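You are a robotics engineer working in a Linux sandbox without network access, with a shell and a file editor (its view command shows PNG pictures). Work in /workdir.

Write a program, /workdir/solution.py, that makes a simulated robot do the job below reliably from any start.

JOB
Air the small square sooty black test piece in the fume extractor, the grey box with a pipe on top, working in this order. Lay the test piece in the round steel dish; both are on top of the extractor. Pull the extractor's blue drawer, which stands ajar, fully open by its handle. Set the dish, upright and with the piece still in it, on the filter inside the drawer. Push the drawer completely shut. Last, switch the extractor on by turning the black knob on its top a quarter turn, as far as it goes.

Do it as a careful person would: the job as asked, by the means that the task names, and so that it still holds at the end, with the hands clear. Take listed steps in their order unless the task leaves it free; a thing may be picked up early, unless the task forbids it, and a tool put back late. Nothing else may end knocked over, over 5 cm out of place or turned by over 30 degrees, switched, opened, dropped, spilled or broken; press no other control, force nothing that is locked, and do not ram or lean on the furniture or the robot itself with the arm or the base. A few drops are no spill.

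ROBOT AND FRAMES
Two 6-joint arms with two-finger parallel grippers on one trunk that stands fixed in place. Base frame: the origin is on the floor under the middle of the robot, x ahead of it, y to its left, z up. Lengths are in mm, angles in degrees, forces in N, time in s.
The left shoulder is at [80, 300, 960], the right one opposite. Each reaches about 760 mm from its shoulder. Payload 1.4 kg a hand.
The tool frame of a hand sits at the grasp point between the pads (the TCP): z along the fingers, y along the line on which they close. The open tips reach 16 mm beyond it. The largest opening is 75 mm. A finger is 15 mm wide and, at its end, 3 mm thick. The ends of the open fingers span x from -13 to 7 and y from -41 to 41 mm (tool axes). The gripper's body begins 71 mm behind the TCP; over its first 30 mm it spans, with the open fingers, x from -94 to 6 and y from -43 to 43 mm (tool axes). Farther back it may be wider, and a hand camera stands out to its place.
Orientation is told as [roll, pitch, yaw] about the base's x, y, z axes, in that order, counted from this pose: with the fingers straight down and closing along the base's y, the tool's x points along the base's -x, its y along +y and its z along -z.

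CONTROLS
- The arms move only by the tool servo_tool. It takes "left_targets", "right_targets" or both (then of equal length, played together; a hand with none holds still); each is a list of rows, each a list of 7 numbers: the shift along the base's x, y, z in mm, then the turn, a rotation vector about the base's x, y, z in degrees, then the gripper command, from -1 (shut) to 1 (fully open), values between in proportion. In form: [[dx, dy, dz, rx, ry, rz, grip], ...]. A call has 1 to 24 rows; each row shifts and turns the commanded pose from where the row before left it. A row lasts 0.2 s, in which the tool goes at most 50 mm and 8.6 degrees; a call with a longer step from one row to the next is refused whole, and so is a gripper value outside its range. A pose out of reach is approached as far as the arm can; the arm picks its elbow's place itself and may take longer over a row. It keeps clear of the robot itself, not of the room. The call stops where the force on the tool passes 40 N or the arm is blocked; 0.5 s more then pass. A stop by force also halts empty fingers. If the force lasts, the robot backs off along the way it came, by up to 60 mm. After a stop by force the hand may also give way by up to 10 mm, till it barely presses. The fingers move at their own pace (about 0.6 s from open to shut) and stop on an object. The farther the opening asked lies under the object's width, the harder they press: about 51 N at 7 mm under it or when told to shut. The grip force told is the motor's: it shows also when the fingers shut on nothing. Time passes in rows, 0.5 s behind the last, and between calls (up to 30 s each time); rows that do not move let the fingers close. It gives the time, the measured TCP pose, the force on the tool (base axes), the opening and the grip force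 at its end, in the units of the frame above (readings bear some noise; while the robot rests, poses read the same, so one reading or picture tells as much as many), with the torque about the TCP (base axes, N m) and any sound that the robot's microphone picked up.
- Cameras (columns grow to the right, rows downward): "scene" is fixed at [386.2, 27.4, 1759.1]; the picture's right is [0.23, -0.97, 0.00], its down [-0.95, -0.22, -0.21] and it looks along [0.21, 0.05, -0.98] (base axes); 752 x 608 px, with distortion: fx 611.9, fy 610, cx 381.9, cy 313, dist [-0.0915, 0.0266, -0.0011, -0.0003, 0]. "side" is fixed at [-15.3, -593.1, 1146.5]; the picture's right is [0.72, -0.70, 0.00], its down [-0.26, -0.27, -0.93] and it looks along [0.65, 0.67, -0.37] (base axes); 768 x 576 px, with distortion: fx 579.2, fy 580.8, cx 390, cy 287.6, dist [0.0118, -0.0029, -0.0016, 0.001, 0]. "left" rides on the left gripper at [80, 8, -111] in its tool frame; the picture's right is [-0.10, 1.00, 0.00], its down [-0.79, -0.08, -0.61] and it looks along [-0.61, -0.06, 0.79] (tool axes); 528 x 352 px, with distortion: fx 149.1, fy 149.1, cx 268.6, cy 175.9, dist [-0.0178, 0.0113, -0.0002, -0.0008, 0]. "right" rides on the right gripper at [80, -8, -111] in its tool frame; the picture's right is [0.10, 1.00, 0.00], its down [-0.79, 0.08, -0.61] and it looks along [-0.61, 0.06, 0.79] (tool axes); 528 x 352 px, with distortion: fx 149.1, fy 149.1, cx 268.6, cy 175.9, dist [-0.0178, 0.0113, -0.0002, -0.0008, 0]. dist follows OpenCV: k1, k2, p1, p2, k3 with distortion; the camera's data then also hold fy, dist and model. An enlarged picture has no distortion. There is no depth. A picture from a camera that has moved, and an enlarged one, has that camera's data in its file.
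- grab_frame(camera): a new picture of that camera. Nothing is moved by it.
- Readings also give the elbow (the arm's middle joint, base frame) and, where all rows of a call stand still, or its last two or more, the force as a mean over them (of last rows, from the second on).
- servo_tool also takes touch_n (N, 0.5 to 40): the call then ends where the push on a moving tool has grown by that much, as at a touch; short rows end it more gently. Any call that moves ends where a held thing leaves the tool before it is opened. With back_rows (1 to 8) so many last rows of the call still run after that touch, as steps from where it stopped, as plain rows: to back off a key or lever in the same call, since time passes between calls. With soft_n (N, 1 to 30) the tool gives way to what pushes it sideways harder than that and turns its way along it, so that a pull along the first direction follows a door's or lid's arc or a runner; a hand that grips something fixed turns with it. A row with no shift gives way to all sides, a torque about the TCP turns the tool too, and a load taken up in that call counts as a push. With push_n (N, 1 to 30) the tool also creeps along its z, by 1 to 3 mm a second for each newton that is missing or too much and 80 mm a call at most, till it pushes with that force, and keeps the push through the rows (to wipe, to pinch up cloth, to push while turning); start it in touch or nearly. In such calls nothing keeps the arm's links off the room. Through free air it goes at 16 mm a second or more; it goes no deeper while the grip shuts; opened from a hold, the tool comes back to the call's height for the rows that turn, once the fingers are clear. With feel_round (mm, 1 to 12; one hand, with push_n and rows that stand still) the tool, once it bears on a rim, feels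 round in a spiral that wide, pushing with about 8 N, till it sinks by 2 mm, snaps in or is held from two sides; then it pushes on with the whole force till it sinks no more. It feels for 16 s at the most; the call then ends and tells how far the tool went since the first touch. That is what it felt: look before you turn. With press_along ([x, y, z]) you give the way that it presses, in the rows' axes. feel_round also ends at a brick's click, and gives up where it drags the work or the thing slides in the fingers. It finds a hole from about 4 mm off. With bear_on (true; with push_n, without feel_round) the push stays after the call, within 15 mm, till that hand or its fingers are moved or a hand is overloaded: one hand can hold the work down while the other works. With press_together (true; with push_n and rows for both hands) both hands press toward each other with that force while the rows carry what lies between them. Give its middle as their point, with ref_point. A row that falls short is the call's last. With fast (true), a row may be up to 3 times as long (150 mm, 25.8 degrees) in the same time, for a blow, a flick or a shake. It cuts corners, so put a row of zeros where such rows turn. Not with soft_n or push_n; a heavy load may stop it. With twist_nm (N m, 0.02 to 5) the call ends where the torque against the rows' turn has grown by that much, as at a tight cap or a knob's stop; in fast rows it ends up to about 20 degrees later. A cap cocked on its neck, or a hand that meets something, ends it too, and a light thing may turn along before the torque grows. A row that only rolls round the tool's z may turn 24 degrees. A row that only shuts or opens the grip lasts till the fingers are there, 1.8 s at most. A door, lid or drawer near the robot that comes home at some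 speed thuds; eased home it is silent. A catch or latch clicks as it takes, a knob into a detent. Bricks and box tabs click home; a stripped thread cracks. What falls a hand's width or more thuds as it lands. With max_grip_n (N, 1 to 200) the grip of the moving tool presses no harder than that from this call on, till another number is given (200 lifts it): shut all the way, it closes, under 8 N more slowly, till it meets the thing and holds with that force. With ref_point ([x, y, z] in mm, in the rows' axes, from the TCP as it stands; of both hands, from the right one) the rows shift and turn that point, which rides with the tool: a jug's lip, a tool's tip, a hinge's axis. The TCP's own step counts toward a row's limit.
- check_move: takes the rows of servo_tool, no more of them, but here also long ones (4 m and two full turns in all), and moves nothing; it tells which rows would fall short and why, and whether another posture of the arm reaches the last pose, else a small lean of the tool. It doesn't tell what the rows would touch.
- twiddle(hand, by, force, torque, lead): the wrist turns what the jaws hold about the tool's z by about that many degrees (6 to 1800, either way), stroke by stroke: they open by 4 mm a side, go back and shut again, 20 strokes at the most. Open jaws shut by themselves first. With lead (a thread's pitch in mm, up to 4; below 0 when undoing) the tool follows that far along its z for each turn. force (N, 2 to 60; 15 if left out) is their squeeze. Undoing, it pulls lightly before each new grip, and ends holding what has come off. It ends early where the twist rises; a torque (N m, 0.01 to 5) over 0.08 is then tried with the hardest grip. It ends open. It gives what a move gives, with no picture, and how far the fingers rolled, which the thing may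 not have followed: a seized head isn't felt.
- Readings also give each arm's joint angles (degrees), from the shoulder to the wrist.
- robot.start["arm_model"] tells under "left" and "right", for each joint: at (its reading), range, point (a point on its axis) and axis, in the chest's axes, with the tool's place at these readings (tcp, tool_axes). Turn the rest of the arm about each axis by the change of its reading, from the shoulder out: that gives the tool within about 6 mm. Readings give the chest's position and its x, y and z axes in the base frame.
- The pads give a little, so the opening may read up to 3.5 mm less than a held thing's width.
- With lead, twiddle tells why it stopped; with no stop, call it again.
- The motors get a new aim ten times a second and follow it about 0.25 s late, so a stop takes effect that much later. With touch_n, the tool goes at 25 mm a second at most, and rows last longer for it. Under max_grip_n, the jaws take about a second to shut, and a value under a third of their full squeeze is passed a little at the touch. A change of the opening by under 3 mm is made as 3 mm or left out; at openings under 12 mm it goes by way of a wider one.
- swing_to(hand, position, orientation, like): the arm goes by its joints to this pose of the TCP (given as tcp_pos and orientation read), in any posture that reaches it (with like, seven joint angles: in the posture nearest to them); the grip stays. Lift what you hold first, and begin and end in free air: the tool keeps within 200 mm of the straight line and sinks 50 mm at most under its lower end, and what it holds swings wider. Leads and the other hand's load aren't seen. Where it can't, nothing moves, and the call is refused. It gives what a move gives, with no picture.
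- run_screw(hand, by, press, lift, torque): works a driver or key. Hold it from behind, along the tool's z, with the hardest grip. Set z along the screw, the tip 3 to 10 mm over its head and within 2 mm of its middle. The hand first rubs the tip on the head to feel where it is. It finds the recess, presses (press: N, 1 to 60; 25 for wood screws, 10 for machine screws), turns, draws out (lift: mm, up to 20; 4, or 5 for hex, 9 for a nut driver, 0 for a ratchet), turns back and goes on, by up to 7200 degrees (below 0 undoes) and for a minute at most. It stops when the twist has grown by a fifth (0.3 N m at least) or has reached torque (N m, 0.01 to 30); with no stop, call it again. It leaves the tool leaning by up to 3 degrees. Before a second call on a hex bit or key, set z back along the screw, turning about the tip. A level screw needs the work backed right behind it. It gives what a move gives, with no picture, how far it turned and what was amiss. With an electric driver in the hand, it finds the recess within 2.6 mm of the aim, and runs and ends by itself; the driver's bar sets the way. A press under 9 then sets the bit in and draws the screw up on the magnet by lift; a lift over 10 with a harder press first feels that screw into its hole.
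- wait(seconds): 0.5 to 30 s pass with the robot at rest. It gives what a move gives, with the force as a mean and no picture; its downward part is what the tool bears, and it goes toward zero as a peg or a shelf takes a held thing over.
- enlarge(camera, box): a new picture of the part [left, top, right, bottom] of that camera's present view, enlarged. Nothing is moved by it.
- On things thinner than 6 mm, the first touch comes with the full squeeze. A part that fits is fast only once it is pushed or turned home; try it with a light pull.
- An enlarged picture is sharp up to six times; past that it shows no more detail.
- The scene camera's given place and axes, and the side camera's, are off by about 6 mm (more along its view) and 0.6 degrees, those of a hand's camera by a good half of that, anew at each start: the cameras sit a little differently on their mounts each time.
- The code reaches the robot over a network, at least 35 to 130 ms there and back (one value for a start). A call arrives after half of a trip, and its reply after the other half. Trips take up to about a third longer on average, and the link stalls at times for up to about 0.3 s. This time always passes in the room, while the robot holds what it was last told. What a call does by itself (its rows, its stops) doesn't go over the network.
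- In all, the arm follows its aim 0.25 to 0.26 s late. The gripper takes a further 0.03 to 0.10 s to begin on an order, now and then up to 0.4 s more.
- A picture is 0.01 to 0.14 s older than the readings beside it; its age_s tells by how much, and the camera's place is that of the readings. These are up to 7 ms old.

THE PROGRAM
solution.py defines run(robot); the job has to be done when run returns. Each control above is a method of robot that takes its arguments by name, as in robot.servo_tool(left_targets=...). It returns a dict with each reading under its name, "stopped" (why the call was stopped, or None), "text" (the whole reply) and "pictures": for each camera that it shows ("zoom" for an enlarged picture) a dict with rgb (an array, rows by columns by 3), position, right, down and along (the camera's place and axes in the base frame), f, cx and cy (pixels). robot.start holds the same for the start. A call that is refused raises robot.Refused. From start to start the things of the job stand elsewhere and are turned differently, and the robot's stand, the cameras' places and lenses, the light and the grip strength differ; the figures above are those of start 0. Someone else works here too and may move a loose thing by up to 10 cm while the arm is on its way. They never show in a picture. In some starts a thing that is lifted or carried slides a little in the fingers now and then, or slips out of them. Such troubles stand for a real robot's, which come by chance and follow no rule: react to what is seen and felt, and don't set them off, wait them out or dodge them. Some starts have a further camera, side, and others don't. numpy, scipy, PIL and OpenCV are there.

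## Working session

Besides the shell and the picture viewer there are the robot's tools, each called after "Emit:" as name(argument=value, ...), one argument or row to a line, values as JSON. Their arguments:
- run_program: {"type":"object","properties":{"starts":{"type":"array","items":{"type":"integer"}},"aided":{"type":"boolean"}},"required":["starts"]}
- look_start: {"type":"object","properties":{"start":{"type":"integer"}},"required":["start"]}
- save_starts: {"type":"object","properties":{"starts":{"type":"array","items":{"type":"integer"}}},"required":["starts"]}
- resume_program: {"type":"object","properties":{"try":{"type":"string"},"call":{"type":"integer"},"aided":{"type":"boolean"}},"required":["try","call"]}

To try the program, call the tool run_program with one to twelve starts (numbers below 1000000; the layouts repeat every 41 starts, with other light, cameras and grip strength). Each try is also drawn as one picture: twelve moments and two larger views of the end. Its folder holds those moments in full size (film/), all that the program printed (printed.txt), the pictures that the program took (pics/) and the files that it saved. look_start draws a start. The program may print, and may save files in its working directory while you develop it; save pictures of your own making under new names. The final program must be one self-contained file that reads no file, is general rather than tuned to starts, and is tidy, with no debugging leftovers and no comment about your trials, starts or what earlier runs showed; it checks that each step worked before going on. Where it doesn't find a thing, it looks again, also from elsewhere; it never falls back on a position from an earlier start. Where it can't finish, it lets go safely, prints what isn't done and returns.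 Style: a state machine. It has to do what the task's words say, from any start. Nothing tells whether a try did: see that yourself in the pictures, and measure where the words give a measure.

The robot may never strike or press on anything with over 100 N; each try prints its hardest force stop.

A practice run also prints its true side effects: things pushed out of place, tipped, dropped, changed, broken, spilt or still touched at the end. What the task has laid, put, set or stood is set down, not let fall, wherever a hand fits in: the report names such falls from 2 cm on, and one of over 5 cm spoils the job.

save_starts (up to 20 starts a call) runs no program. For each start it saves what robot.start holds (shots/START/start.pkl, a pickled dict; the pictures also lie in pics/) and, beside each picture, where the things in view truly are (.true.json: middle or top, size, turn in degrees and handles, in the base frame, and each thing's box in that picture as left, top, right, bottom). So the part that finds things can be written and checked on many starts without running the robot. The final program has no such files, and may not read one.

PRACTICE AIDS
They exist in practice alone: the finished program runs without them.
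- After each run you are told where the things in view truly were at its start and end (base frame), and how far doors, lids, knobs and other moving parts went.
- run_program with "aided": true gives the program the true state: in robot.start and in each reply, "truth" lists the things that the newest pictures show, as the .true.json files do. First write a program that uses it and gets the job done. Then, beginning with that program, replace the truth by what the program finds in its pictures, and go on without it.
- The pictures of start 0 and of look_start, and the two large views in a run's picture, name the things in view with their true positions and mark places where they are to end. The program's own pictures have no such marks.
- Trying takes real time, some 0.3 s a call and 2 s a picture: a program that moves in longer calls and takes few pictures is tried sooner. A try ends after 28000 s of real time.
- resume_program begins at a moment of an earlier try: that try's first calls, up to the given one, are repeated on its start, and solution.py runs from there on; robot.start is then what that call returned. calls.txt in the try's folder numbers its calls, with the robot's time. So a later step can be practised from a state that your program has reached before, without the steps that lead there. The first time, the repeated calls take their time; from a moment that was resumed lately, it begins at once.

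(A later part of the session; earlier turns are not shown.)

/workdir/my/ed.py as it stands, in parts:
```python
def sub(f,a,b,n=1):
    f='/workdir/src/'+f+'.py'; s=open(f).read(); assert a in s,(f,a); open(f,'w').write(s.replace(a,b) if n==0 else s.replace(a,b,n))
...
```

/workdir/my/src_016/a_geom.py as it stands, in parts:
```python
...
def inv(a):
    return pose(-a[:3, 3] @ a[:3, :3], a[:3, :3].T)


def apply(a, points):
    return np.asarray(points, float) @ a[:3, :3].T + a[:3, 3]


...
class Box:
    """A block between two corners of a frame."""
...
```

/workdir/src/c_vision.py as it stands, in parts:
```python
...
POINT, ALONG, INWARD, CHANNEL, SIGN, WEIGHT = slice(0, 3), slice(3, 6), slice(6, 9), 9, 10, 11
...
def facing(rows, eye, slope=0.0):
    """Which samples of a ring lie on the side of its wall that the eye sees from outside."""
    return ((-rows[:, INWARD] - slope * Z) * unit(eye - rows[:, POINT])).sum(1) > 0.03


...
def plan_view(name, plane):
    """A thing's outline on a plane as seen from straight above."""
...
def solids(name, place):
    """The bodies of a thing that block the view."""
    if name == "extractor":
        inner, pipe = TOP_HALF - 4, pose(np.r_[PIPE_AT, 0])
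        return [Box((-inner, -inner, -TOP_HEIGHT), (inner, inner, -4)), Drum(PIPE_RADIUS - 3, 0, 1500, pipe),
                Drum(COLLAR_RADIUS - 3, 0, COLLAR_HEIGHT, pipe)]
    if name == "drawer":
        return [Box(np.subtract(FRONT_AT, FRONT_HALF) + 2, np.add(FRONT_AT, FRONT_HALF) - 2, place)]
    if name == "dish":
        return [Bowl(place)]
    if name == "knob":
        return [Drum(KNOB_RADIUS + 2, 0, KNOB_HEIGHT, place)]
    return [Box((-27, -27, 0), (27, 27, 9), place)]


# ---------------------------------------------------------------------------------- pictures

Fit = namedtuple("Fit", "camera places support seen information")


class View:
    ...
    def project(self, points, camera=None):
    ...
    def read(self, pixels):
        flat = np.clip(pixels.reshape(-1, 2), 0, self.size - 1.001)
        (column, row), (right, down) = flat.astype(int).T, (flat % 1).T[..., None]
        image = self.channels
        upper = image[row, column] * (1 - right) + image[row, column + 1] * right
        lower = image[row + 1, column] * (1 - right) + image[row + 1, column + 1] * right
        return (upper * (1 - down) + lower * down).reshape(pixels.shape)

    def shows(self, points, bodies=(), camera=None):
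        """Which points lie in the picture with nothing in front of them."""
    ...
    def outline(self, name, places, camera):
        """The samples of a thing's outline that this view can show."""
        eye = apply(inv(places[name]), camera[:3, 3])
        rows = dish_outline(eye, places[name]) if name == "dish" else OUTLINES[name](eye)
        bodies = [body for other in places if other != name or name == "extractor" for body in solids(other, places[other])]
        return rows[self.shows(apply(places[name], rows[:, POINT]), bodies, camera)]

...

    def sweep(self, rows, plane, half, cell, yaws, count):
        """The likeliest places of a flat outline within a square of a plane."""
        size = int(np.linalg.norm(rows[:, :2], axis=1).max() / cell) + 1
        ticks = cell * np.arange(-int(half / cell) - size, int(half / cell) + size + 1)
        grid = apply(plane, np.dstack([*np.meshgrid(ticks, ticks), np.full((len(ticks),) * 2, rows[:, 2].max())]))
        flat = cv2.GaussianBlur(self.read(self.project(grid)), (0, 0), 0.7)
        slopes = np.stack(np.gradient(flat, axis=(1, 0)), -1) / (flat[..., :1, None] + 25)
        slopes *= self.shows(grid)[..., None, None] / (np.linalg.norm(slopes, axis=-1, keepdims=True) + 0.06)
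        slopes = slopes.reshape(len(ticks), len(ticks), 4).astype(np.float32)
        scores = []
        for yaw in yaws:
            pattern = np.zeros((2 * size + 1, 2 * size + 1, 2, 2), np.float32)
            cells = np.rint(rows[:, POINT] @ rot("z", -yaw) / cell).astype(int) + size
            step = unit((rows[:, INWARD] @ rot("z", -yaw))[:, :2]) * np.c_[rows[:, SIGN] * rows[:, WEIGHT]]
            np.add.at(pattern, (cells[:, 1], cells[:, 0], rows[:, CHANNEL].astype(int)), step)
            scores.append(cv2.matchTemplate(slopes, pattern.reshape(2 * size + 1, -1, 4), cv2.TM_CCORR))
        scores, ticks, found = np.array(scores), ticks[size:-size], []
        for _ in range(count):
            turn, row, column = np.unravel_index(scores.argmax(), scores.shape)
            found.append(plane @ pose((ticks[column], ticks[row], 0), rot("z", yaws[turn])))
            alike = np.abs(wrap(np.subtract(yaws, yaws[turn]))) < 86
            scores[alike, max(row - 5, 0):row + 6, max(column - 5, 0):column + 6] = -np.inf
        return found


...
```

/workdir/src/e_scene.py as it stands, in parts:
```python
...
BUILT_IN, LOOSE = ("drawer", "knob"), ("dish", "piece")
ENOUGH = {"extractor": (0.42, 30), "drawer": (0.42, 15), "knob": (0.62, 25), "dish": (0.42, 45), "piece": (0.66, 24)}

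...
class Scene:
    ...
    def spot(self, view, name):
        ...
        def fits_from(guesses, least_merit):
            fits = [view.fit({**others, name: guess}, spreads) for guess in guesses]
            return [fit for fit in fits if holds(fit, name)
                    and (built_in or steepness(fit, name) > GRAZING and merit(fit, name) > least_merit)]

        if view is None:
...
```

```bash
cd /workdir && cat src/g_job.py src/z_dev.py
```

```text
# --------------------------------------------------------------------------------------- job

class State(Enum):
    SURVEY = auto()
    TAKE_PIECE = auto()
    DRAW_PIECE_NEARER = auto()
    PUSH_PIECE_NEARER = auto()
    SHIFT_DISH = auto()
    LAY_PIECE = auto()
    OPEN_DRAWER = auto()
    TAKE_DISH = auto()
    SET_DISH = auto()
    SHUT_DRAWER = auto()
    TURN_KNOB = auto()
    FINISHED = auto()


STEPS = (("laying the test piece in the dish", State.LAY_PIECE), ("opening the drawer", State.OPEN_DRAWER),
         ("setting the dish on the filter", State.SET_DISH), ("shutting the drawer", State.SHUT_DRAWER),
         ("switching the extractor on", State.TURN_KNOB))
AFTER_SETBACK = {State.DRAW_PIECE_NEARER: State.TAKE_PIECE, State.PUSH_PIECE_NEARER: State.TAKE_PIECE,
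                 State.SHIFT_DISH: State.TAKE_PIECE, State.LAY_PIECE: State.TAKE_PIECE, State.SET_DISH: State.TAKE_DISH}
MOST_VISITS = 9
GENTLE_GRIP = 25.0
FIRM_PUSH = 26.0
LEAVING_HANDLE = 25.0
WIDTH_IN_HAND = {"piece": (44.0, 58.0), "dish": (0.8, 12.0), "drawer": (6.0, 20.0), "knob": (5.0, 18.0)}


class Job:
    """The state machine. Each state's method gives the next state, or raises a Setback."""

    def __init__(self, robot):
        self.robot = robot
        self.scene = Scene(robot)
        self.contact = None
        self.taken_from = None
        self.handle_grip = None
        self.at_handle = None

    def run(self):
        state, visits = State.SURVEY, Counter()
        while state is not State.FINISHED and visits[state] < MOST_VISITS:
            visits[state] += 1
            try:
                state = getattr(self, state.name.lower())()
            except (Setback, self.robot.Refused) as trouble:
                print(f"{state.name}: {trouble}")
                self.attempt(self.recover)
                state = AFTER_SETBACK.get(state, state)
        for arm in self.scene.arms.values():
            self.attempt(self.rest, arm)
        undone = [step for step, last in STEPS if state.value <= last.value]
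        print("Not done: " + ", ".join(undone) if undone else "The job is done.")

    def attempt(self, action, *arguments):
        """Run an action that may fail. Tells whether it worked."""
        try:
            action(*arguments)
        except (Setback, self.robot.Refused) as trouble:
            print(f"{action.__name__}: {trouble}")
            return False
        return True

    # States

    def survey(self):
        scene, reply = self.scene, self.robot.start
        if not scene.arms:
            base = scene.find_extractor({name: scene.picture(name) for name in reply["pictures"] if name not in ARM_BASE}, reply)
            if base is None:
                raise Setback("the extractor isn't in sight")
            scene.arms = {side: Arm(self.robot, side, base) for side in ARM_BASE}
        for arm in scene.arms.values():
            scene.hand_view(arm)
            self.rest(arm)
        self.find("drawer")
        return State.TAKE_PIECE

    def take_piece(self):
        scene = self.scene
        self.find("dish")
        self.find("piece")
        if scene.piece_in_dish:
            return State.OPEN_DRAWER
        grip = self.approach("piece", piece_grips)
        if grip is None:
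            can_take = any(any(piece_grips(scene, arm, then_lay=False)) for arm in scene.arms.values())
            return State.SHIFT_DISH if can_take else State.DRAW_PIECE_NEARER
        self.touch_down(grip.arm, scene.places["piece"] @ grip.tool)
        self.close_on(grip.arm, "piece")
        across = grip.arm.tool[:3, 1]
        middle = scene.places["piece"][:3, 3]
        middle = middle + across * (across @ (grip.arm.tool[:3, 3] - middle))
        scene.places["piece"] = pose(middle, rot("z", np.degrees(np.arctan2(-across[0], across[1]))))
        self.lift(grip.arm, "piece")
        return State.LAY_PIECE

    def draw_piece_nearer(self):
        scene = self.scene
        grip = self.approach("piece", piece_drags)
        if grip is None:
            return State.PUSH_PIECE_NEARER
        arm, tool = grip.arm, scene.places["piece"] @ grip.tool
        self.touch_down(arm, tool)
        arm.grip(0.0, GENTLE_GRIP)
        if arm.opening < WIDTH_IN_HAND["piece"][0]:
            raise Setback("the fingers don't hold the piece")
        self.taken_from = scene.places["piece"]
        scene.take(arm, "piece")
        arm.move([arm.toward(pose(share * grip.shift + 4 * Z) @ tool) for share in np.linspace(0, 1, 6)], 8.0, strain=0.0)
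        self.touch_down(arm, pose(grip.shift) @ tool, 4.0)
        self.let_go()
        return State.TAKE_PIECE

    def push_piece_nearer(self):
        scene = self.scene
        grip = self.approach("piece", piece_pushes)
        if grip is None:
            return State.SHIFT_DISH
        arm, tool = grip.arm, scene.places["piece"] @ grip.tool
        self.touch_down(arm, tool)
        arm.move([arm.toward(pose(share * grip.shift - 6 * Z) @ tool) for share in np.linspace(0, 1, 6)], 8.0)
        scene.places["piece"] = pose(grip.shift) @ scene.places["piece"]
        self.let_go()
        return State.TAKE_PIECE

    def shift_dish(self):
        grip = self.pick_dish_up(top_spots)
        self.put_dish_down(grip.arm, top_spots)
        return State.TAKE_PIECE

    def lay_piece(self):
        scene, arm = self.scene, self.contact.arm
        for _ in range(4):
            tool = best_of(piece_lays(scene, arm, arm.load["piece"]))
            if tool is None:
                raise Setback("the piece can't be brought into the dish")
            dish = scene.places["dish"]
            self.travel(arm, arm.toward(lifted(tool, DISH_HEIGHT - DISH_FLOOR + 16)))
            if not self.glance("dish", arm):
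                raise Setback("the dish isn't in sight")
            moved = scene.places["dish"][:3, 3] - dish[:3, 3]
            if np.linalg.norm(moved) < 6:
                break
        else:
            raise Setback("the dish doesn't stay in place")
        self.touch_down(arm, pose(moved) @ tool)
        self.let_go(PIECE_RELEASE_GAP)
        self.rest(arm)
        self.find("dish")
        self.find("piece")
        return State.OPEN_DRAWER if scene.piece_in_dish else State.TAKE_PIECE

    def open_drawer(self):
        if self.scene.drawer_out < DRAWER_TRAVEL - 1:
            self.slide_drawer(DRAWER_TRAVEL)
        return State.TAKE_DISH

    def take_dish(self):
        self.find("dish")
        self.find("piece")
        if not self.scene.piece_in_dish:
            return State.TAKE_PIECE
        self.pick_dish_up(filter_spots, "piece")
        return State.SET_DISH

    def set_dish(self):
        scene = self.scene
        self.put_dish_down(self.contact.arm, filter_spots)
        self.find("dish")
        self.find("piece")
        return State.SHUT_DRAWER if scene.dish_on_filter and scene.piece_in_dish else State.TAKE_DISH

    def shut_drawer(self):
        self.slide_drawer(0.0)
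        self.attempt(self.rest, self.at_handle)
        return State.TURN_KNOB

    def turn_knob(self):
        scene = self.scene
        self.find("knob")
        grip = self.approach("knob", knob_grips)
        if grip is None:
            raise Setback("no arm can turn the knob")
        arm, tool = grip.arm, scene.places["knob"] @ grip.tool
        arm.reach(tool, pace=6.0, within=3.0)
        self.close_on(arm, "knob", GENTLE_GRIP)
        begin = yaw_of(tool) + 180
        stop = begin - (wrap(begin - 90, 180) + 90 - KNOB_ON)
        arm.move([arm.toward(knob_tool(arm, azimuth)) for azimuth in np.linspace(begin, stop + 2, 10)[1:]], 10.0)
        opening = arm.opening
        for beyond in (3, 7, 11, 15):
            arm.reach(knob_tool(arm, stop - beyond), pace=8.0, strain=4.0)
            if arm.opening > opening + 1.2:  # at its stop, the ridge pries the fingers apart
                break
            opening = min(opening, arm.opening)
        arm.grip(grip.gap)
        self.let_go()
        self.rest(arm)
        self.find("knob")
        if scene.knob_angle > KNOB_ON + 4:
            raise Setback("the knob isn't at its stop")
        return State.FINISHED

    # Looking

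    def views(self, name):
        """Views in which to look for a thing: those at hand first, then from elsewhere."""
        scene = self.scene
        for camera in scene.cameras:
            yield scene.fixed_view(camera, name)
        free_arms = [arm for arm in scene.arms.values() if self.attempt(self.rest, arm)]
        for camera in scene.cameras:
            yield scene.fixed_view(camera, name)
        for arm in scene.arms.values():
            yield scene.hand_view(arm)
        for arm in free_arms:
            for posture in lookouts(scene, arm, name):
                self.travel(arm, posture)
                yield scene.hand_view(arm)
            self.rest(arm)

    def find(self, name):
        if not any(self.scene.spot(view, name) for view in self.views(name)):
            raise Setback(f"the {name} isn't in sight")

    def glance(self, name, arm):
        """Look from the hand where it is and whether a loose thing has been moved. Tells whether the named one was seen."""
        scene = self.scene
        view = scene.hand_view(arm)
        if name in BUILT_IN:
            return True
        seen = [each for each in LOOSE if each in scene.places and scene.spot(view, each)]
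        return name in seen or any(scene.spot(scene.fixed_view(camera, name), name) for camera in scene.cameras)

    # Moving

    def travel(self, arm, goal):
        way = route(arm, goal, self.scene.obstacles(arm), 16.0 if arm.load else 25.0)
        if way is None:
            raise Setback(f"the {arm.side} arm has no clear way")
        if arm is self.at_handle:
            self.at_handle = None
        arm.move(way, 16.0 if arm.load else 30.0)

    def rest(self, arm):
        goal = arm.posture_at(raised(arm.home, 100, 90))
        if np.abs(goal - arm.posture).max() > 4:
            self.travel(arm, goal)

    def approach(self, name, planner):
        """Bring a hand up to a thing, planning anew whenever it is seen elsewhere. Gives the grip, if there is one."""
        scene = self.scene
        for attempt in range(6):
            grip = best_of((rating - LEAVING_HANDLE * (arm is self.at_handle), grip)
                           for arm in scene.arms.values() for rating, grip in planner(scene, arm))
            if grip is None:
                return None
            arm, planned, before = grip.arm, scene.places[name], dict(scene.places)
            away = planned[:3, :3] @ grip.away
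            room = min(arm.room(arm.toward(planned @ grip.tool)), 10) - 3 - attempt
            for other in scene.arms.values():
                if other not in (arm, self.at_handle):
                    self.rest(other)
            if arm.gap != grip.gap:
                arm.grip(grip.gap)
            for look, distance in enumerate((standoff(arm, planned @ grip.tool, away, scene.obstacles(arm), 75.0), NEAR)):
                self.travel(arm, arm.toward(pose(distance * away) @ scene.places[name] @ grip.tool))
                if not self.glance(name, arm) and look == 0 and attempt % 2 == 0:
                    self.find(name)
                    break
                moved = max(np.linalg.norm(difference(place, scene.places[each])) for each, place in before.items())
                if moved > 8 or arm.solve(scene.places[name] @ grip.tool, room) is None:
                    break
            else:
                self.contact = grip._replace(away=away)
                arm.reach(pose(24 * away) @ scene.places[name] @ grip.tool, within=4.0)
                return grip
        raise Setback(f"the {name} doesn't stay in place")

    @staticmethod
    def touch_down(arm, tool, hover=10.0):
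        """Lower the hand until it bears on something, at about that pose."""
        arm.reach(lifted(tool, hover), pace=8.0, within=4.5)
        arm.follow([arm.toward(tool)], 4.0, strain=4.0)
        stalls = 0
        for _ in range(8):
            stalls = stalls + 1 if arm.press(-4 * Z, 3.0, strain=4.0) < 1.5 else 0
            above = arm.tool[2, 3] - tool[2, 3]
            if stalls >= (1 if above < 3 else 3) or above < -8:
                break

    @staticmethod
    def close_on(arm, name, force=200.0):
        arm.grip(0.0, force)
        least, most = WIDTH_IN_HAND[name]
        if not least <= arm.opening <= most:
            raise Setback(f"the fingers don't hold the {name}")

    @staticmethod
    def still_holds(arm):
        return bool(arm.load) and arm.opening >= WIDTH_IN_HAND[next(iter(arm.load))][0]

    def lift(self, arm, name, *inside):
        self.taken_from = self.scene.places[name]
        self.scene.take(arm, name, *inside)
        arm.reach(lifted(arm.tool, 22), pace=6.0, within=12.0, strain=0.0)
        if not self.still_holds(arm):
            raise Setback(f"the {name} has slipped out")
        self.scene.hand_view(arm)

    def let_go(self, gap=None):
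        """Ease the arm's pressure, open the fingers and back off."""
        (arm, _, usual, away, _), self.contact = self.contact, None
        self.scene.leave(arm)
        arm.follow([arm.posture], 5.0, strain=0.0)
        if arm.gap != (gap or usual):
            arm.grip(gap or usual)
        tool = arm.tool
        distances = np.linspace(0, standoff(arm, tool, away, self.scene.obstacles(arm), 55.0), 4)[1:]
        arm.move([arm.toward(pose(distance * away) @ tool) for distance in distances], 10.0, strain=0.0)

    def put_back(self, arm):
        tool = self.taken_from @ inv(next(iter(arm.load.values())))
        self.travel(arm, arm.toward(lifted(tool, 20)))
        self.touch_down(arm, tool)

    def recover(self):
        """After a setback, put back what is still held and get clear."""
        if self.contact:
            if self.still_holds(self.contact.arm):
                self.attempt(self.put_back, self.contact.arm)
            self.let_go()

    # Parts of states

    def pick_dish_up(self, spots, *inside):
        grip = self.approach("dish", lambda scene, arm: dish_grips(scene, arm, spots(scene, arm)))
        if grip is None:
            raise Setback("no arm can take the dish")
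        grip.arm.reach(self.scene.places["dish"] @ grip.tool, pace=6.0, within=3.5)
        self.close_on(grip.arm, "dish")
        self.lift(grip.arm, "dish", *inside)
        return grip

    def put_dish_down(self, arm, spots):
        scene = self.scene
        for height in (50, 20):
            tool = best_of(dish_sets(scene, arm, arm.load["dish"], spots(scene, arm)))
            if tool is None:
                raise Setback("the dish can't be brought to its place")
            place = tool @ arm.load["dish"]
            self.travel(arm, arm.toward(lifted(tool, height)))
            scene.hand_view(arm)
        self.touch_down(arm, place @ inv(arm.load["dish"]))
        outward = unit((arm.tool[:3, 3] - place[:3, 3]) * (1, 1, 0))
        self.contact = self.contact._replace(away=Z + np.tan(np.radians(WALL_FLARE)) * outward)
        self.let_go()
        self.rest(arm)

    def slide_drawer(self, end):
        """Take the drawer by its handle to one of its stops. The hand then waits by the handle."""
        scene = self.scene
        self.find("drawer")
        grip = self.handle_grip or best_of(option for arm in scene.arms.values() for option in handle_grips(scene, arm))
        if grip is None:
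            raise Setback("no arm can take the handle")
        self.handle_grip = self.approach("drawer", lambda *_: [(0.0, grip)])
        arm, ahead = grip.arm, -Y if end else Y

        def left():
            return ahead @ (grip.tool[:3, 3] - end * Y - arm.tool[:3, 3])

        arm.reach(scene.places["drawer"] @ grip.tool, within=3.5)
        self.close_on(arm, "drawer")
        if left() > 15:
            arm.move([arm.toward(pose(way * ahead) @ arm.tool) for way in np.linspace(0, left() - 10, 13)[1:]], 14.0, 8.0)
        stalls = 0
        for _ in range(12):
            stalls = stalls + 1 if arm.press(5 * ahead, 0.6, strain=12.0) < 2.5 else 0
            if stalls >= (1 if left() < 0 else 2 if left() < 8 else 4) or left() < 5 and arm.force > FIRM_PUSH:
                break
        scene.slide(abs(end - max(left(), 0)))
        self.let_go()
        self.at_handle = arm
        self.find("drawer")
        if ahead[1] * (scene.drawer_out - end) > 5:
            raise Setback(f"the drawer is {abs(end - scene.drawer_out):.0f} mm from its stop")
        scene.slide(end)


def run(robot):
    Job(robot).run()

# ======================= development wrapper
import pickle, time, traceback
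np.set_printoptions(precision=1, suppress=True, linewidth=220)
LOG = []; REC = []; TRUTH = {}; CTX = {}
def log(*a): LOG.append(' '.join(str(x) for x in a))
def r1(a): return np.round(a, 1).tolist()
def true_E():
    if 'E' not in CTX:
        if 'extractor switch' not in TRUTH: return None
        a = -unit(np.array(TRUTH['filter drawer']['axis'], float)); R = np.array([[a[1], -a[0], 0], a, Z]).T
        CTX['E'] = pose(TRUTH['extractor switch']['pivot'] - R @ KNOB_AT, R)
    return CTX['E']
def true_str(name):
    E = true_E()
    t = TRUTH.get({'piece': 'sooty test piece', 'dish': 'steel parts dish', 'drawer': 'filter drawer', 'knob': 'extractor switch'}[name])
    if E is None or t is None: return ''
    if 'now' in t: return f"true {t['now']}"
    return f"true {r1(apply(inv(E), t['centre']) - Z * (4 if name == 'piece' else 21))} yaw {wrap(t['yaw'] - yaw_of(E), 90):.0f} tilt {t['tilt']}"
def place_str(p): return f"{r1(p[:3, 3])} yaw {wrap(yaw_of(p), 180):.0f} tilt {tilt_of(p):.1f}"
class Spy:
    def __init__(s, robot):
        s._r = robot; s.start = robot.start; s.Refused = robot.Refused; s.n = 0
        for t in robot.start.get('truth', []): TRUTH[t['name']] = t
    def __getattr__(s, name):
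        f = getattr(s._r, name)
        def call(**k):
            r = f(**k); s.n += 1
            for t in r.get('truth', []): TRUTH[t['name']] = t
            if name == 'servo_tool':
                side = 'left' if 'left_targets' in k else 'right'; rows = np.array(k[side + '_targets']); arm = CTX['job'].scene.arms.get(side)
                T = arm.tool_at(arm.posture_at(joints_of(r, side))) if arm else np.eye(4)
                log(f"   #{s.n} {side[0]} n{len(rows)} d{rows[:, :3].sum(0).round().astype(int).tolist()} at {r1(T[:3, 3])} q{joints_of(r, side).round().astype(int).tolist()} F{np.round(r[side + '_ft_force']).astype(int).tolist()} tz{r[side + '_torque'][2]} o{r[side + '_opening']}", (r['stopped'] or '')[:110], *[l for l in r['text'].split('\n') if 'sound' in l or 'heard' in l])
            CTX['n'] = s.n
            return r
        return call
def wrap_all():
    fit0 = View.fit
    def fit(self, places, spreads, *a, **k):
        f = fit0(self, places, spreads, *a, **k); CTX.setdefault('fits', []).append(f); CTX['pivot'] = self.pivot; return f
    View.fit = fit
    hv0 = Scene.hand_view
    def hv(self, arm, *a, **k):
        v = hv0(self, arm, *a, **k); f = CTX['fits'][-1]; t0 = CTX['pivot']; n = CTX['n']
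        if v: v.n = n
        log(f"  #{n} look {arm.side[0]} {'' if v else 'UNTRUSTED'} jump {r1(difference(t0, f.camera @ inv(arm.mount)))}", *[f"{n[:2]}{f.support[n]:.2f}/{f.seen[n]}" for n in f.support])
        REC.append(('hand', n, arm.side, t0 @ arm.mount, v.camera if v else t0 @ arm.mount, arm.tool, arm.opening, dict(self.places), dict(TRUTH)))
        return v
    Scene.hand_view = hv
    sp0 = Scene.spot
    def sp(self, view, name, *a, **k):
        if view is None: return False
        CTX['fits'] = []; before = dict(self.places); ok = sp0(self, view, name, *a, **k); F = sorted(CTX['fits'], key=lambda f: -merit(f, name))
        far = [f for f in F if np.linalg.norm(difference(f.places[name], F[0].places[name])[slice(3, 6) if name == 'knob' else slice(0, 3)]) > 8]
        n = getattr(view, 'n', None) or CTX.get('n', 0)
        log(f"  #{n} spot {name} {'hand' if hasattr(view, 'n') else 'fixed'} {ok}", *[f"{f.support[name]:.2f}/{f.seen[name]}" for f in F[:1] + far[:1]], place_str(self.places[name]) if name in self.places else '', true_str(name))
        REC.append(('spot', n, name, view.camera, [(type(b).__name__, vars(b)) for b in view.screens], before, dict(self.places), ok, dict(TRUTH)))
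        return ok
    Scene.spot = sp
    cl0 = Scene.check_load
    def cl(arm, view):
        CTX['fits'] = []; name, held = next(iter(arm.load.items())); r = cl0(arm, view)
        log(f"  #{CTX['n']} load {name}", *[f"{f.support[name]:.2f}/{f.seen[name]} " for f in CTX['fits']], r1(difference(np.eye(4), arm.load[name] @ inv(held))), place_str(arm.tool @ arm.load[name]), true_str(name))
        REC.append(('load', CTX['n'], arm.side, name, held, arm.mount, arm.opening, arm.load[name], arm.tool, dict(TRUTH)))
        return r
    Scene.check_load = staticmethod(cl)
    def traced(name):
        f0 = getattr(Job, name)
        def f(self, *a, **k): print('==', name); return f0(self, *a, **k)
        f.__name__ = name; setattr(Job, name, f)
    for st in list(State)[:-1]: traced(st.name.lower())
    traced('let_go')
    init0 = Job.__init__
    def init(self, robot): CTX['job'] = self; init0(self, robot)
    Job.__init__ = init
main = globals().get('experiment') or run
def run(robot):
    wrap_all(); t = time.time()
    globals()['print'] = lambda *a: log(f'[{time.time() - t:.0f}s]', *a)
    try: main(Spy(robot))
    except Exception: log(traceback.format_exc())
    log(f'real {time.time() - t:.0f}s')
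    open('log.txt', 'w').write('\n'.join(LOG) + '\n'); pickle.dump(REC, open('rec.pkl', 'wb'))
```

```bash
cd /workdir/my && cat dev.py s1.py l1.py st.sh lg.sh ed.py; ls ../runs | tail -30
```

```text
import sys,glob,pickle,time
sys.path.insert(0,'/workdir/my')
from base import load,etop,truth
from mont import mont
for f in sorted(glob.glob('/workdir/src/[a-y]_*.py')): exec(compile(open(f).read(),f,'exec'))
np.set_printoptions(precision=1,suppress=True,linewidth=220)
def true_places(i,T=None):
    R,o=etop(i); E=pose(o,R); T=T or truth(i%41); P={'extractor':np.eye(4),'drawer':pose((0,-T['filter drawer']['now'],0)),'knob':pose(KNOB_AT,rot('z',KNOB_OFF))}
    p=T['sooty test piece']; P['piece']=inv(E)@pose(np.array(p['centre'])-4*Z,rot('z',p['yaw']))
    p=T['steel parts dish']; P['dish']=pose(apply(inv(E),np.array(p['centre'])-21*Z))
    return E,P
def draw(v,s=2,crop=None):
    rows,owners,pixels,normals,misses,votes,points=v.last
    im=cv2.resize((255*(v.rgb/255.)**.7).astype(np.uint8),None,fx=s,fy=s,interpolation=cv2.INTER_CUBIC)
    for p,g in zip(pixels,votes.max(1)):
        cv2.circle(im,tuple(np.round(((p+.5)*s-.5)*8).astype(int)),8,(0,255,0) if g>.3 else (255,0,0),-1,cv2.LINE_AA,3)
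    return im if crop is None else im[crop[1]*s:crop[3]*s,crop[0]*s:crop[2]*s]
def sup(f): return ' '.join(f"{n[:2]}{f.support[n]:.2f}/{f.seen[n]}" for n in f.support)
class Fake:
    def __init__(s,i): s.start=load(i)
def fake_scene(i):
    E,P=true_places(i); r=Fake(i); sc=Scene(r); sc.places=P; sc.arms={s:Arm(r,s,inv(E)) for s in ARM_BASE}; return sc
def best(c): return max(c,key=lambda p:p[0],default=(0,None))
def tl(t): return round(180-tilt_of(t))
import json,os
_lens={}
def rpic(run,n):
    "picture taken in call n"
    calls=[int(l.split()[0]) for l in open(f'/workdir/runs/{run}/calls.txt') if 'grab_frame' in l or 'enlarge' in l]
    fs=[f for f in sorted(glob.glob(f'/workdir/runs/{run}/pics/*.png')) if '/000_' not in f]; assert len(fs)==len(calls),(len(fs),len(calls))
    fs=[fs[calls.index(n)][:-3]+'json']
    p=json.load(open(fs[0])); p['rgb']=cv2.imread(fs[0][:-4]+'png')[...,::-1].copy(); p['name']=fs[0].split('_')[-1][:-5]; return p
def body(t):
    b=globals()[t[0]].__new__(globals()[t[0]]); vars(b).update(t[1]); return b
def recs(run): return pickle.load(open(f'/workdir/runs/{run}/rec.pkl','rb'))
def truth_places(run,T):
    R,o=etop(int(run.split('start')[1])%41); E=pose(o,R)
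    P={'extractor':np.eye(4),'drawer':pose((0,-T['filter drawer']['now'],0)),'knob':pose(KNOB_AT,rot('z',KNOB_OFF-T['extractor switch']['now']))}
    p=T['sooty test piece']; P['piece']=inv(E)@pose(np.array(p['centre'])-4*Z,rot('z',p['yaw']))
    p=T['steel parts dish']; P['dish']=pose(apply(inv(E),np.array(p['centre'])-21*Z))
    return P
def spot_view(run,n,name=None):
    r=[r for r in recs(run) if r[0]=='spot' and r[1]==n and name in(None,r[2])][0]
    return View(rpic(run,n),r[3],[body(b) for b in r[4]]),r
# s1.py name run... : redo recorded spots
from dev import *
name=sys.argv[1]
for run in sys.argv[2:]:
    run,*rng=run.split(':'); lo,hi=map(int,rng) if rng else (0,9999)
    for r in recs(run):
        if r[0]=='spot' and r[2]==name and lo<=r[1]<=hi:
            p=rpic(run,r[1]); v=View(p,r[3],[body(b) for b in r[4]],r[3] if p['name'] in ARM_BASE else None); sc=Scene(None); sc.places=dict(r[5]); F=[]
            f0=v.fit; v.fit=lambda *a:(F.append(f0(*a)),F[-1])[1]
            ok=sc.spot(v,name); T=truth_places(run,r[-1])[name]; F.sort(key=lambda f:-merit(f,name))
            d=lambda f:np.r_[f.places[name][:3,3]-T[:3,3],0 if name=='dish' else wrap(yaw_of(f.places[name])-yaw_of(T),90 if name=='piece' else 360)]
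            bad=[f for f in F if np.linalg.norm(d(f)-d(F[0]))>10]
            print(run,r[1],p['name'],ok,f"{F[0].support[name]:.2f}/{F[0].seen[name]}",d(F[0]),*[f"| {f.support[name]:.2f}/{f.seen[name]}" for f in bad[:1]])
# l1.py name run... : redo recorded load checks
from dev import *
from types import SimpleNamespace as NS
name=sys.argv[1]; ims=[]
for run in sys.argv[2:]:
    run,*rng=run.split(':'); lo,hi=map(int,rng) if rng else (0,9999)
    for r in recs(run):
        if r[0]=='load' and r[3]==name and lo<=r[1]<=hi:
            _,n,side,_,held,mount,op,after,tool,T=r; a=NS(load={name:held},tool=tool,mount=mount)
            v=View(rpic(run,n),tool@mount,hand_boxes(tool,op),tool); F=[]; L=[]
            f0=v.fit; v.fit=lambda *a:(F.append(f0(*a)),L.append(getattr(v,'last',None)),F[-1])[2]
            Scene.check_load(a,v); P=tool@a.load[name]; t=T['steel parts dish' if name=='dish' else 'sooty test piece']; h=21 if name=='dish' else 4
            print(run,n,*[f"{f.support[name]:.2f}/{f.seen[name]}" for f in F],difference(np.eye(4),a.load[name]@inv(held)),'err',apply(P,h*Z)-truth_places(run,T)[name][:3,3]-h*Z,f"tilt {tilt_of(P):.0f}/{t['tilt']}")
            v.last=L[int(np.argmax([f.support[name]-s[2] for f,s in zip(F,SLIDES)]))]
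            if v.last: ims.append(draw(v,3,(130,40,430,240)))
mont(ims[:9],'/tmp/a.png',3,520,350)
#!/bin/bash
# states and troubles
for r in "$@"; do echo "--- $r"; awk '{ if (match($0,/#[0-9]+/)) n=substr($0,RSTART,RLENGTH); if ($2=="==") { if ($3!="touch_down" && $3!="let_go") printf "%s%s ", $3, n } else if ($0 !~ /^ +#/) print "\n  " n, $0 }' /workdir/runs/$r/log.txt | grep -v '^$' | cut -c1-330; done
#!/bin/bash
# lg.sh run from to : log lines between two call numbers
awk -v a=$2 -v b=$3 '{ if (match($0,/#[0-9]+/)) n=substr($0,RSTART+1,RLENGTH-1)+0; if (n>=a && n<=b) print }' /workdir/runs/$1/log.txt | sed 's/, /,/g; s/ tilt 0.0//; s/ tilt 0$//; s/ tz[-0-9.]*//; s/^ *//; s/ [a-z][a-z]0.00\/0//g' | cut -c1-${4:-170}
def sub(f,a,b,n=1):
    f='/workdir/src/'+f+'.py'; s=open(f).read(); assert a in s,(f,a); open(f,'w').write(s.replace(a,b) if n==0 else s.replace(a,b,n))
def between(f,a,b,new):
    "replace from the start of a up to the start of b (None: the end)"
    f='/workdir/src/'+f+'.py'; s=open(f).read(); i=s.index(a); j=len(s) if b is None else s.index(b,i+1); open(f,'w').write(s[:i]+new+s[j:])
014_start4
015_start0
015_start15
015_start3
015_start32
015_start6
015_start9
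016_start0
016_start1
016_start10
016_start11
016_start28
016_start32
016_start35
016_start38
017_start0
018_start12
018_start2
018_start37
018_start5
018_start71
018_start8
019_start13
019_start14
019_start16
019_start17
019_start18
019_start37
019_start71
019_start78
```

```bash
cd /workdir/my && cat > e1.py <<'EOF'
from ed import *
sub('c_vision','''    def sweep(self, rows''','''    def darkness(self, places):
        """The share of the piece's edge along which its top is much darker than its surroundings."""
        place, rows = places["piece"], plan_view("piece", np.eye(4))
        inner, outer = rows[:, POINT] * (0.72, 0.72, 1), rows[:, POINT] - 6 * rows[:, INWARD]
        outer[facing(rows, apply(inv(place), self.camera[:3, 3])), 2] = 0
        pairs = apply(place, [inner, outer])
        shown = self.shows(pairs, bodies_before("piece", places)).all(0)
        if shown.sum() < 5:
            return 0.0
        top, around = self.read(self.project(pairs[:, shown]))[..., 0]
        return np.mean(np.percentile(top, 75) < 0.8 * (around + 1))

    def sweep(self, rows''')
sub('c_vision','''        bodies = [body for other in places if other != name or name == "extractor" for body in solids(other, places[other])]
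        return rows[self.shows(apply(places[name], rows[:, POINT]), bodies, camera)]''','''        return rows[self.shows(apply(places[name], rows[:, POINT]), bodies_before(name, places), camera)]''')
sub('c_vision','''    return [Box((-27, -27, 0), (27, 27, 9), place)]
''','''    return [Box((-27, -27, 0), (27, 27, 9), place)]


def bodies_before(name, places):
    """The bodies that can hide parts of a thing's outline."""
    return [body for other in places if other != name or name == "extractor" for body in solids(other, places[other])]
''')
sub('e_scene','''            fits = [view.fit({**others, name: guess}, spreads) for guess in guesses]
''','''            fits = [view.fit({**others, name: guess}, spreads) for guess in guesses]
            for fit in fits if name == "piece" else ():
                fit.support[name] *= view.darkness(fit.places) ** 2
''')
sub('e_scene','"piece": (0.66, 24)','"piece": (0.6, 24)')
EOF
python3 e1.py; export OMP_NUM_THREADS=1; (python3 s1.py piece $(ls ../runs | grep -E '^01[6]') > /tmp/s1a.txt &  python3 s1.py piece $(ls ../runs | grep -E '^01[89]') > /tmp/s1b.txt; wait); cat /tmp/s1a.txt /tmp/s1b.txt > /tmp/s1.txt; wc -l /tmp/s1.txt; python3 - <<'EOF'
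import re,numpy as np
for l in open('/tmp/s1.txt'):
    d=np.array(re.search(r'\[(.*?)\]',l).group(1).split(),float); ok='True' in l; e=np.linalg.norm(d[:3])+.4*abs(d[3])
    if ok and e>6 or not ok and e<6: print(l.rstrip())
EOF
```

```text
300 /tmp/s1.txt
016_start0 44 left False 0.54/58 [ 0.2 -1.1  0.  -1. ] | 0.00/0
016_start0 45 zoom False 0.00/0 [-0.2 -0.3  0.  -0.3] | 0.00/0
016_start0 46 zoom False 0.89/15 [ 1.5 -2.   0.   0.9] | 0.00/0
016_start0 60 zoom False 0.00/0 [ 0.7  2.3  0.  -0.5] | 0.00/0
016_start0 61 zoom False 0.00/0 [ 0.7  2.3  0.  -0.5] | 0.00/0
016_start0 66 zoom False 0.00/0 [ 0.6  0.6  0.  -0.5] | 0.00/0
016_start0 67 zoom False 0.00/0 [ 0.6  0.6  0.  -0.5] | 0.00/0
016_start0 68 zoom False 0.00/0 [ 0.6  0.6  0.  -0.5] | 0.00/0
016_start0 69 zoom False 0.00/0 [ 0.6  0.6  0.  -0.5] | 0.00/0
016_start0 74 zoom False 0.00/0 [ 0.6  0.6  0.  -0.5] | 0.00/0
016_start0 75 zoom False 0.00/0 [ 0.6  0.6  0.  -0.5] | 0.00/0
016_start0 77 left False 0.91/45 [ 1.2 -0.7  0.  -0.1] | 0.00/0
016_start0 78 zoom False 0.00/0 [ 0.6  0.6  0.  -0.5] | 0.00/0
016_start0 79 zoom False 0.00/0 [ 0.6  0.6  0.  -0.5] | 0.00/0
016_start1 9 zoom False 0.65/40 [-0.6  1.8  0.   0.4] | 0.00/26
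016_start10 30 zoom False 0.91/19 [ 0.3  0.3  0.  -0.1] | 0.38/22
016_start35 105 zoom True 0.82/40 [-2.  -5.9 -0.5 -0.6]
018_start12 11 zoom False 0.57/40 [0.3 0.  0.  0.1] | 0.00/26
018_start2 16 zoom False 0.92/15 [0.9 1.6 0.  0.1] | 0.03/26
018_start2 17 zoom False 0.00/0 [1.7 0.5 0.  0.2] | 0.00/40
018_start2 18 zoom False 0.92/15 [0.9 1.6 0.  0.1] | 0.03/39
018_start2 19 zoom False 0.00/0 [1.7 0.5 0.  0.2] | 0.00/40
018_start2 27 zoom False 0.92/14 [0.9 1.6 0.  0.1] | 0.03/26
018_start2 28 zoom False 0.00/0 [1.8 0.5 0.  0.2] | 0.00/40
018_start2 32 zoom False 0.00/0 [1.8 0.5 0.  0.2] | 0.00/32
018_start2 33 zoom False 0.00/0 [1.8 0.5 0.  0.2] | 0.00/40
018_start2 89 left False 0.47/40 [ 3.1  1.6 -0.5 -1. ] | 0.00/0
018_start5 19 zoom False 0.00/0 [ 0.  -1.9  0.  -0.5] | 0.01/23
018_start5 104 zoom False 0.00/0 [-1.9  0.2 -0.5  6. ] | 0.00/0
018_start71 16 left False 0.95/23 [ 0.4 -0.8  0.  -0.9] | 0.20/32
018_start71 17 zoom False 0.94/18 [0.9 0.5 0.  0.3] | 0.00/0
018_start71 18 zoom False 0.00/0 [ 1.8 -0.4  0.  -0.6] | 0.00/0
018_start71 19 zoom False 0.94/18 [0.9 0.5 0.  0.4] | 0.00/0
018_start71 20 zoom False 0.00/0 [ 1.8 -0.4  0.  -0.6] | 0.00/0
018_start71 27 left False 0.94/11 [-0.4 -2.   0.   1.5] | 0.00/0
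018_start71 30 left False 0.94/12 [-0.  -2.   0.   1.2] | 0.00/0
019_start13 30 zoom False 0.00/0 [ 2.8  4.6  0.  -0. ] | 0.02/27
019_start13 55 zoom False 0.94/16 [0.8 0.9 0.  0. ] | 0.05/28
019_start14 17 left False 0.66/45 [-2.5  1.8  0.   0.5] | 0.00/0
019_start14 18 zoom False 0.92/16 [ 1.1 -0.3  0.   0.5] | 0.00/0
019_start17 20 zoom False 0.00/0 [ 0.3 -0.4  0.   0. ] | 0.00/31
019_start71 19 zoom False 0.93/20 [ 0.9 -0.2  0.   0.5] | 0.00/34
019_start71 20 zoom False 0.00/0 [ 0.2 -0.6  0.   0.3] | 0.01/15
019_start78 126 left False 0.54/45 [ 0.6  1.  -0.5 -0.5] | 0.00/0
019_start78 141 zoom False 0.43/28 [ 1.1 -0.1 -0.5 -0. ] | 0.00/0
```

```bash
cd /workdir/my && export OMP_NUM_THREADS=1; python3 l1.py piece $(ls ../runs | grep -E '^01[689]') | cut -c1-170
```

```text
016_start0 54 0.67/42 0.67/42 0.62/30 [ 0.   0.1  0.5 -0.  -1.3  0. ] err [-4.   2.2  1.2] tilt 1/0
016_start0 87 0.66/42 0.67/42 0.62/35 [-0.9 -0.4  0.5 -0.1 -0.9  0.1] err [1.  2.5 1.7] tilt 0/1
016_start0 89 0.82/48 0.83/48 0.83/47 [ 3.8 -0.3  2.8 -0.5 -1.9  1.1] err [ 1.5 -2.  -0.3] tilt 8/7
016_start1 45 0.86/32 0.71/34 0.79/41 [-0.4  0.1 -0.1  0.1  0.2 -0.1] err [-0.   2.4  2.9] tilt 1/0
016_start1 47 0.76/32 0.78/32 0.75/44 [ 0.6 -0.1 -0.1  0.1 -0.2 -0.2] err [ 1.  -1.2  0.8] tilt 9/8
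016_start10 44 0.86/38 0.73/38 0.86/32 [ 2.4 -0.2  1.2 -0.2  5.9  0.1] err [ 1.6  0.1 -1.6] tilt 6/1
016_start10 46 0.79/38 0.80/34 0.72/58 [-0.3  0.2 -1.6  0.4 -5.6 -0.7] err [ 2.2 -1.5  1. ] tilt 3/3
016_start11 22 0.89/28 0.88/30 0.88/29 [ 1.   0.6 -0.2  0.   0.4  0.1] err [0.2 3.2 3.1] tilt 1/1
016_start11 24 0.82/30 0.84/30 0.85/28 [ 0.5  0.4 -0.6 -0.1  0.2  0. ] err [1.3 0.4 0.4] tilt 7/8
016_start28 27 0.81/34 0.82/44 0.82/45 [ 1.2 -0.1  1.  -0.   0.5 -0. ] err [-2.1 -0.7  2.2] tilt 2/1
016_start28 29 0.74/34 0.74/34 0.55/58 [-0.1 -0.3  0.3 -0.2  0.3  0.2] err [-0.5 -3.6  2. ] tilt 10/10
016_start32 21 0.89/44 0.88/44 0.72/58 [-0.5 -0.3 -0.2  0.1 -0.7 -0.2] err [-0.8  0.4  3.8] tilt 0/1
016_start32 23 0.78/32 0.77/32 0.74/48 [ 2.3  0.2  1.   0.  -1.9  0.2] err [ 3.8 -4.3  0.5] tilt 8/7
016_start35 45 0.93/29 0.91/31 0.92/29 [ 1.4  0.3  0.6 -0.   0.3  0.1] err [-0.1 -1.2  1.2] tilt 1/1
016_start35 47 0.86/30 0.85/32 0.87/30 [ 1.   0.2 -1.5 -0.   0.4 -0. ] err [-1.4 -1.4  2.3] tilt 1/1
016_start38 23 0.91/32 0.91/32 0.92/31 [ 0.5  0.6 -0.  -0.2  0.2  0.3] err [-1.2  0.3  2.7] tilt 1/1
016_start38 25 0.88/32 0.88/32 0.89/32 [ 0.3  0.2 -0.4 -0.2  0.2  0.1] err [ 8.4 -1.1  2.5] tilt 16/16
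018_start12 32 0.88/32 0.88/32 0.73/31 [-0.3  0.2  0.1  0.1 -0.7 -0.1] err [-2.7 -2.6  1.5] tilt 1/2
018_start12 35 0.79/32 0.70/29 0.79/29 [-0.2 -0.3  0.1 -0.3  0.1  0.3] err [-0.1 -2.8  4.8] tilt 10/9
018_start2 43 0.90/38 0.90/39 0.91/48 [ 5.4 -0.5  2.1  0.3  0.8 -0.6] err [ 8.1 -5.5 -1.5] tilt 2/1
018_start2 46 0.78/38 0.77/38 0.52/28 [ 0.   0.2 -0.4  0.3  0.4 -0.3] err [ 5.2 -8.9 -2. ] tilt 9/8
018_start2 49 0.76/38 0.80/32 0.67/58 [-0.2 -0.6  0.4 -0.1 -1.2 -0.2] err [ 1.7 -0.4 -2.1] tilt 2/2
018_start5 33 0.77/26 0.69/29 0.80/26 [-0.2 -0.7 -0.8 -0.1  1.1  0.1] err [-6.8 -4.6  2.4] tilt 1/0
018_start5 36 0.83/25 0.79/29 0.82/27 [-0.  -0.  -0.1 -0.   0.2  0.1] err [-5.2 -3.6  4.1] tilt 2/1
018_start8 25 0.88/31 0.88/30 0.90/29 [-0.5  0.3 -0.5 -0.1  0.4  0. ] err [ 0.7 -0.4  3.4] tilt 1/1
018_start8 28 0.85/31 0.85/30 0.89/29 [ 0.5 -0.7 -0.8  0.2  0.2 -0.1] err [-0.9 -2.8  1.4] tilt 1/0
019_start13 49 0.67/28 0.67/28 0.79/36 [-0.1  0.9 -0.3 -0.1  0.4  0.4] err [-1.2 -0.8  1.2] tilt 1/1
019_start13 73 0.66/29 0.64/29 0.90/36 [-0.9 -0.4  6.3  1.2  9.4 -0.2] err [ 0.8 -1.2 -1.4] tilt 10/1
019_start13 76 0.81/36 0.76/31 0.77/32 [ 1.1 -0.   0.1 -0.1 -0.5  0.3] err [ 0.1 -3.7 -3.3] tilt 8/1
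019_start14 31 0.65/42 0.66/38 0.67/26 [ 0.1 -0.2  1.2 -0.1  0.1 -0.1] err [-3.1  0.5  2.7] tilt 0/0
019_start14 34 0.82/42 0.83/39 0.84/37 [ 0.2 -0.2  1.2 -0.  -0.4  0. ] err [-2.7 -1.8  4.2] tilt 17/17
019_start16 26 0.88/39 0.87/32 0.68/33 [ 2.8 -0.6  1.8 -0.1  4.7 -0.1] err [-2.  -1.6  0.2] tilt 5/1
019_start16 29 0.81/38 0.82/38 0.76/34 [-1.1  0.1 -1.   0.1 -4.4 -0. ] err [-2.6 -6.7  3.7] tilt 5/4
019_start17 34 0.85/34 0.85/34 0.82/42 [ 0.6 -0.1  0.5 -0.2  0.5  0.2] err [-1.6 -0.8  2.7] tilt 1/1
019_start17 37 0.76/34 0.77/34 0.62/58 [-0.1 -0.2  0.1  0.   1.5 -0.1] err [-0.2 -2.1  3.4] tilt 11/10
019_start18 26 0.60/30 0.76/33 0.76/33 [ 6.  -0.2 -1.   0.1 -8.5 -0.2] err [-7.7 -4.1 -1.5] tilt 8/0
019_start18 29 0.57/34 0.64/31 0.67/26 [-6.4  0.7  4.2  1.6  9.8 -0.2] err [-3.2 -1.7  2.5] tilt 10/9
019_start37 71 0.89/30 0.89/30 0.90/29 [-0.2  0.4 -0.3 -0.1 -0.1  0.2] err [-1.9 -0.5  2.3] tilt 1/0
019_start37 74 0.83/30 0.82/32 0.81/33 [ 0.8 -0.3 -1.2  0.1  0.6 -0.2] err [-3.8 -1.7  2.1] tilt 2/1
019_start71 54 0.80/32 0.82/32 0.73/52 [ 0.7 -0.1 -0.4  0.1  0.  -0.1] err [-0.2  0.1  0.4] tilt 0/0
019_start71 57 0.77/32 0.77/32 0.74/49 [-0.1 -0.4  0.6 -0.1 -0.4 -0.1] err [-0.2 -2.1  1.8] tilt 8/8
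019_start78 78 0.88/31 0.88/30 0.88/31 [-0.5  0.3 -0.7 -0.  -0.1 -0. ] err [-1.1  0.9  1.8] tilt 1/1
019_start78 81 0.87/30 0.87/30 0.84/30 [ 0.4  0.2 -0.4  0.   0.2 -0.1] err [-1.6 -0.9  1. ] tilt 9/9
```

```bash
cd /workdir/my && python3 - <<'EOF'
import re,numpy as np
out=[]
for l in open('/tmp/s1.txt'):
    d=np.array(re.search(r'\[(.*?)\]',l).group(1).split(),float); e=np.linalg.norm(d[:3])+.4*abs(d[3])
    m=re.findall(r'(\d\.\d\d)/(\d+)',l)
    c=m[0] if e>8 else (m[1] if len(m)>1 else None)
    if c: out.append(((float(c[0])-.3)*int(c[1]),l.rstrip()))
for o in sorted(out)[::-1][:14]: print(round(o[0],1),o[1])
EOF
cat t8.py; cat t23.py
```

```text
10.8 018_start5 20 zoom False 0.79/22 [-111.9   95.1    0.   -40.3] | 0.00/0
9.9 016_start1 13 left False 0.77/21 [-55.8 -96.8   0.   20.3] | 0.00/0
8.4 016_start28 9 zoom True 0.88/40 [ 1.2  1.4  0.  -0.4] | 0.65/24
7.4 016_start38 9 zoom True 0.88/40 [ 0.7  1.7  0.  -0.4] | 0.62/23
4.2 019_start37 54 zoom False 0.52/19 [ 116.6 -233.6    0.   -24.1] | 0.00/0
4.1 016_start0 13 left False 0.39/45 [38.2 36.3  0.   1.3] | 0.33/45
3.6 019_start78 56 zoom False 0.43/28 [ 151.8 -208.3    0.   -20.7] | 0.39/34
3.6 016_start10 14 zoom False 0.47/21 [  81.  -245.4    0.    30.4] | 0.00/0
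3.4 019_start78 142 zoom False 0.50/17 [ 72.6 192.  -14.   35.7] | 0.00/0
2.8 018_start37 87 zoom True 0.89/40 [0.7 0.4 0.  0.3] | 0.42/23
2.7 019_start78 55 zoom False 0.40/27 [  98.1 -208.1    0.   -22.4] | 0.39/25
2.7 019_start78 28 zoom True 0.83/35 [ 1.  -0.   0.   1.1] | 0.40/27
2.5 019_start37 53 zoom False 0.41/23 [ 119.8 -235.     0.   -23. ] | 0.00/0
2.5 018_start37 30 zoom True 0.90/40 [0.5 0.3 0.  0.4] | 0.41/23
# offline: sequence of drags / shifts till the piece can be taken
from dev import *
def rest(sc):
    for a in sc.arms.values():
        q=raised(a.home,100,90); s=1 if a.side=='left' else -1
        a.reply=dict(a.reply); a.reply[a.side+'_joint angles']=[-s*q[0],q[1],0,q[2],q[3],90+s*q[4],s*q[5]]
def seq(sc,noshift=False):
    L=sc.arms['left']; P=sc.places; rad=lambda p:int(np.linalg.norm((p[:3,3]-L.shoulder)[:2])); xy=lambda p:p[:2,3].round().astype(int).tolist()
    o=f"P{rad(P['piece'])}{xy(P['piece'])} D{rad(P['dish'])}{xy(P['dish'])} "
    for k in range(5):
        r,g=best(c for a in sc.arms.values() for c in piece_grips(sc,a))
        if g: return o+f"GRIP {g.arm.side[0]} {r:.0f} t{tl(g.tool)}"
        if best(piece_grips(sc,L,False))[1] is None:
            r,g=best(c for a in sc.arms.values() for c in piece_drags(sc,a))
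            if g: P['piece']=pose(g.shift)@P['piece']; o+=f"drag {r:.0f} t{tl(g.tool)} q{g.arm.solve(pose(-g.shift)@P['piece']@g.tool).round()} {g.shift[:2].round()} ->{rad(P['piece'])} "; continue
            r,g=best(c for a in sc.arms.values() for c in piece_pushes(sc,a))
            if g: o+=f"push {r:.0f} t{tl(g.tool)} q{g.arm.solve(P['piece']@g.tool).round()} {g.shift[:2].round()} "; P['piece']=pose(g.shift*.8)@P['piece']; o+=f"->{rad(P['piece'])} "; continue
        if noshift: return o+'NOSHIFT'
        r,g=best(c for a in sc.arms.values() for c in dish_grips(sc,a,top_spots(sc,a)))
        if not g: return o+'STUCK'
        r,l=best(dish_sets(sc,g.arm,inv(g.tool),top_spots(sc,g.arm))); P['dish']=l@inv(g.tool); o+=f"shift{xy(P['dish'])}{rad(P['dish'])} "
    return o+'FAIL'
if __name__=='__main__':
  for i in range(int(sys.argv[1]),int(sys.argv[2])):
    sc=fake_scene(i); rest(sc); t=time.time(); o=seq(sc)
    if 'drag' in o or 'shift' in o or 'GRIP' not in o: print(i,o,f'{time.time()-t:.0f}s',flush=True)
import pickle,numpy as np,cv2
D=pickle.load(open('/tmp/p1.pkl','rb'))+pickle.load(open('/tmp/p2.pkl','rb'))
im=np.full((500,1500,3),255,np.uint8)
for k,(lo,hi) in enumerate(((20,28),(28,36),(36,99))):
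    for g in np.arange(0,1.01,.1):
        cv2.line(im,(k*500+int(g*480),0),(k*500+int(g*480),499),(220,)*3); cv2.line(im,(k*500,490-int(g*480)),(k*500+480,490-int(g*480)),(220,)*3)
    for d in D:
        if lo<=d[6]<hi and (d[4]>25 or d[3]==0 and d[4]<6): cv2.circle(im,(k*500+int(d[5]*480),490-int(d[7]*480)),3,(0,0,255) if d[4]>25 else (0,160,0),1)
cv2.imwrite('/tmp/a.png',im)
```

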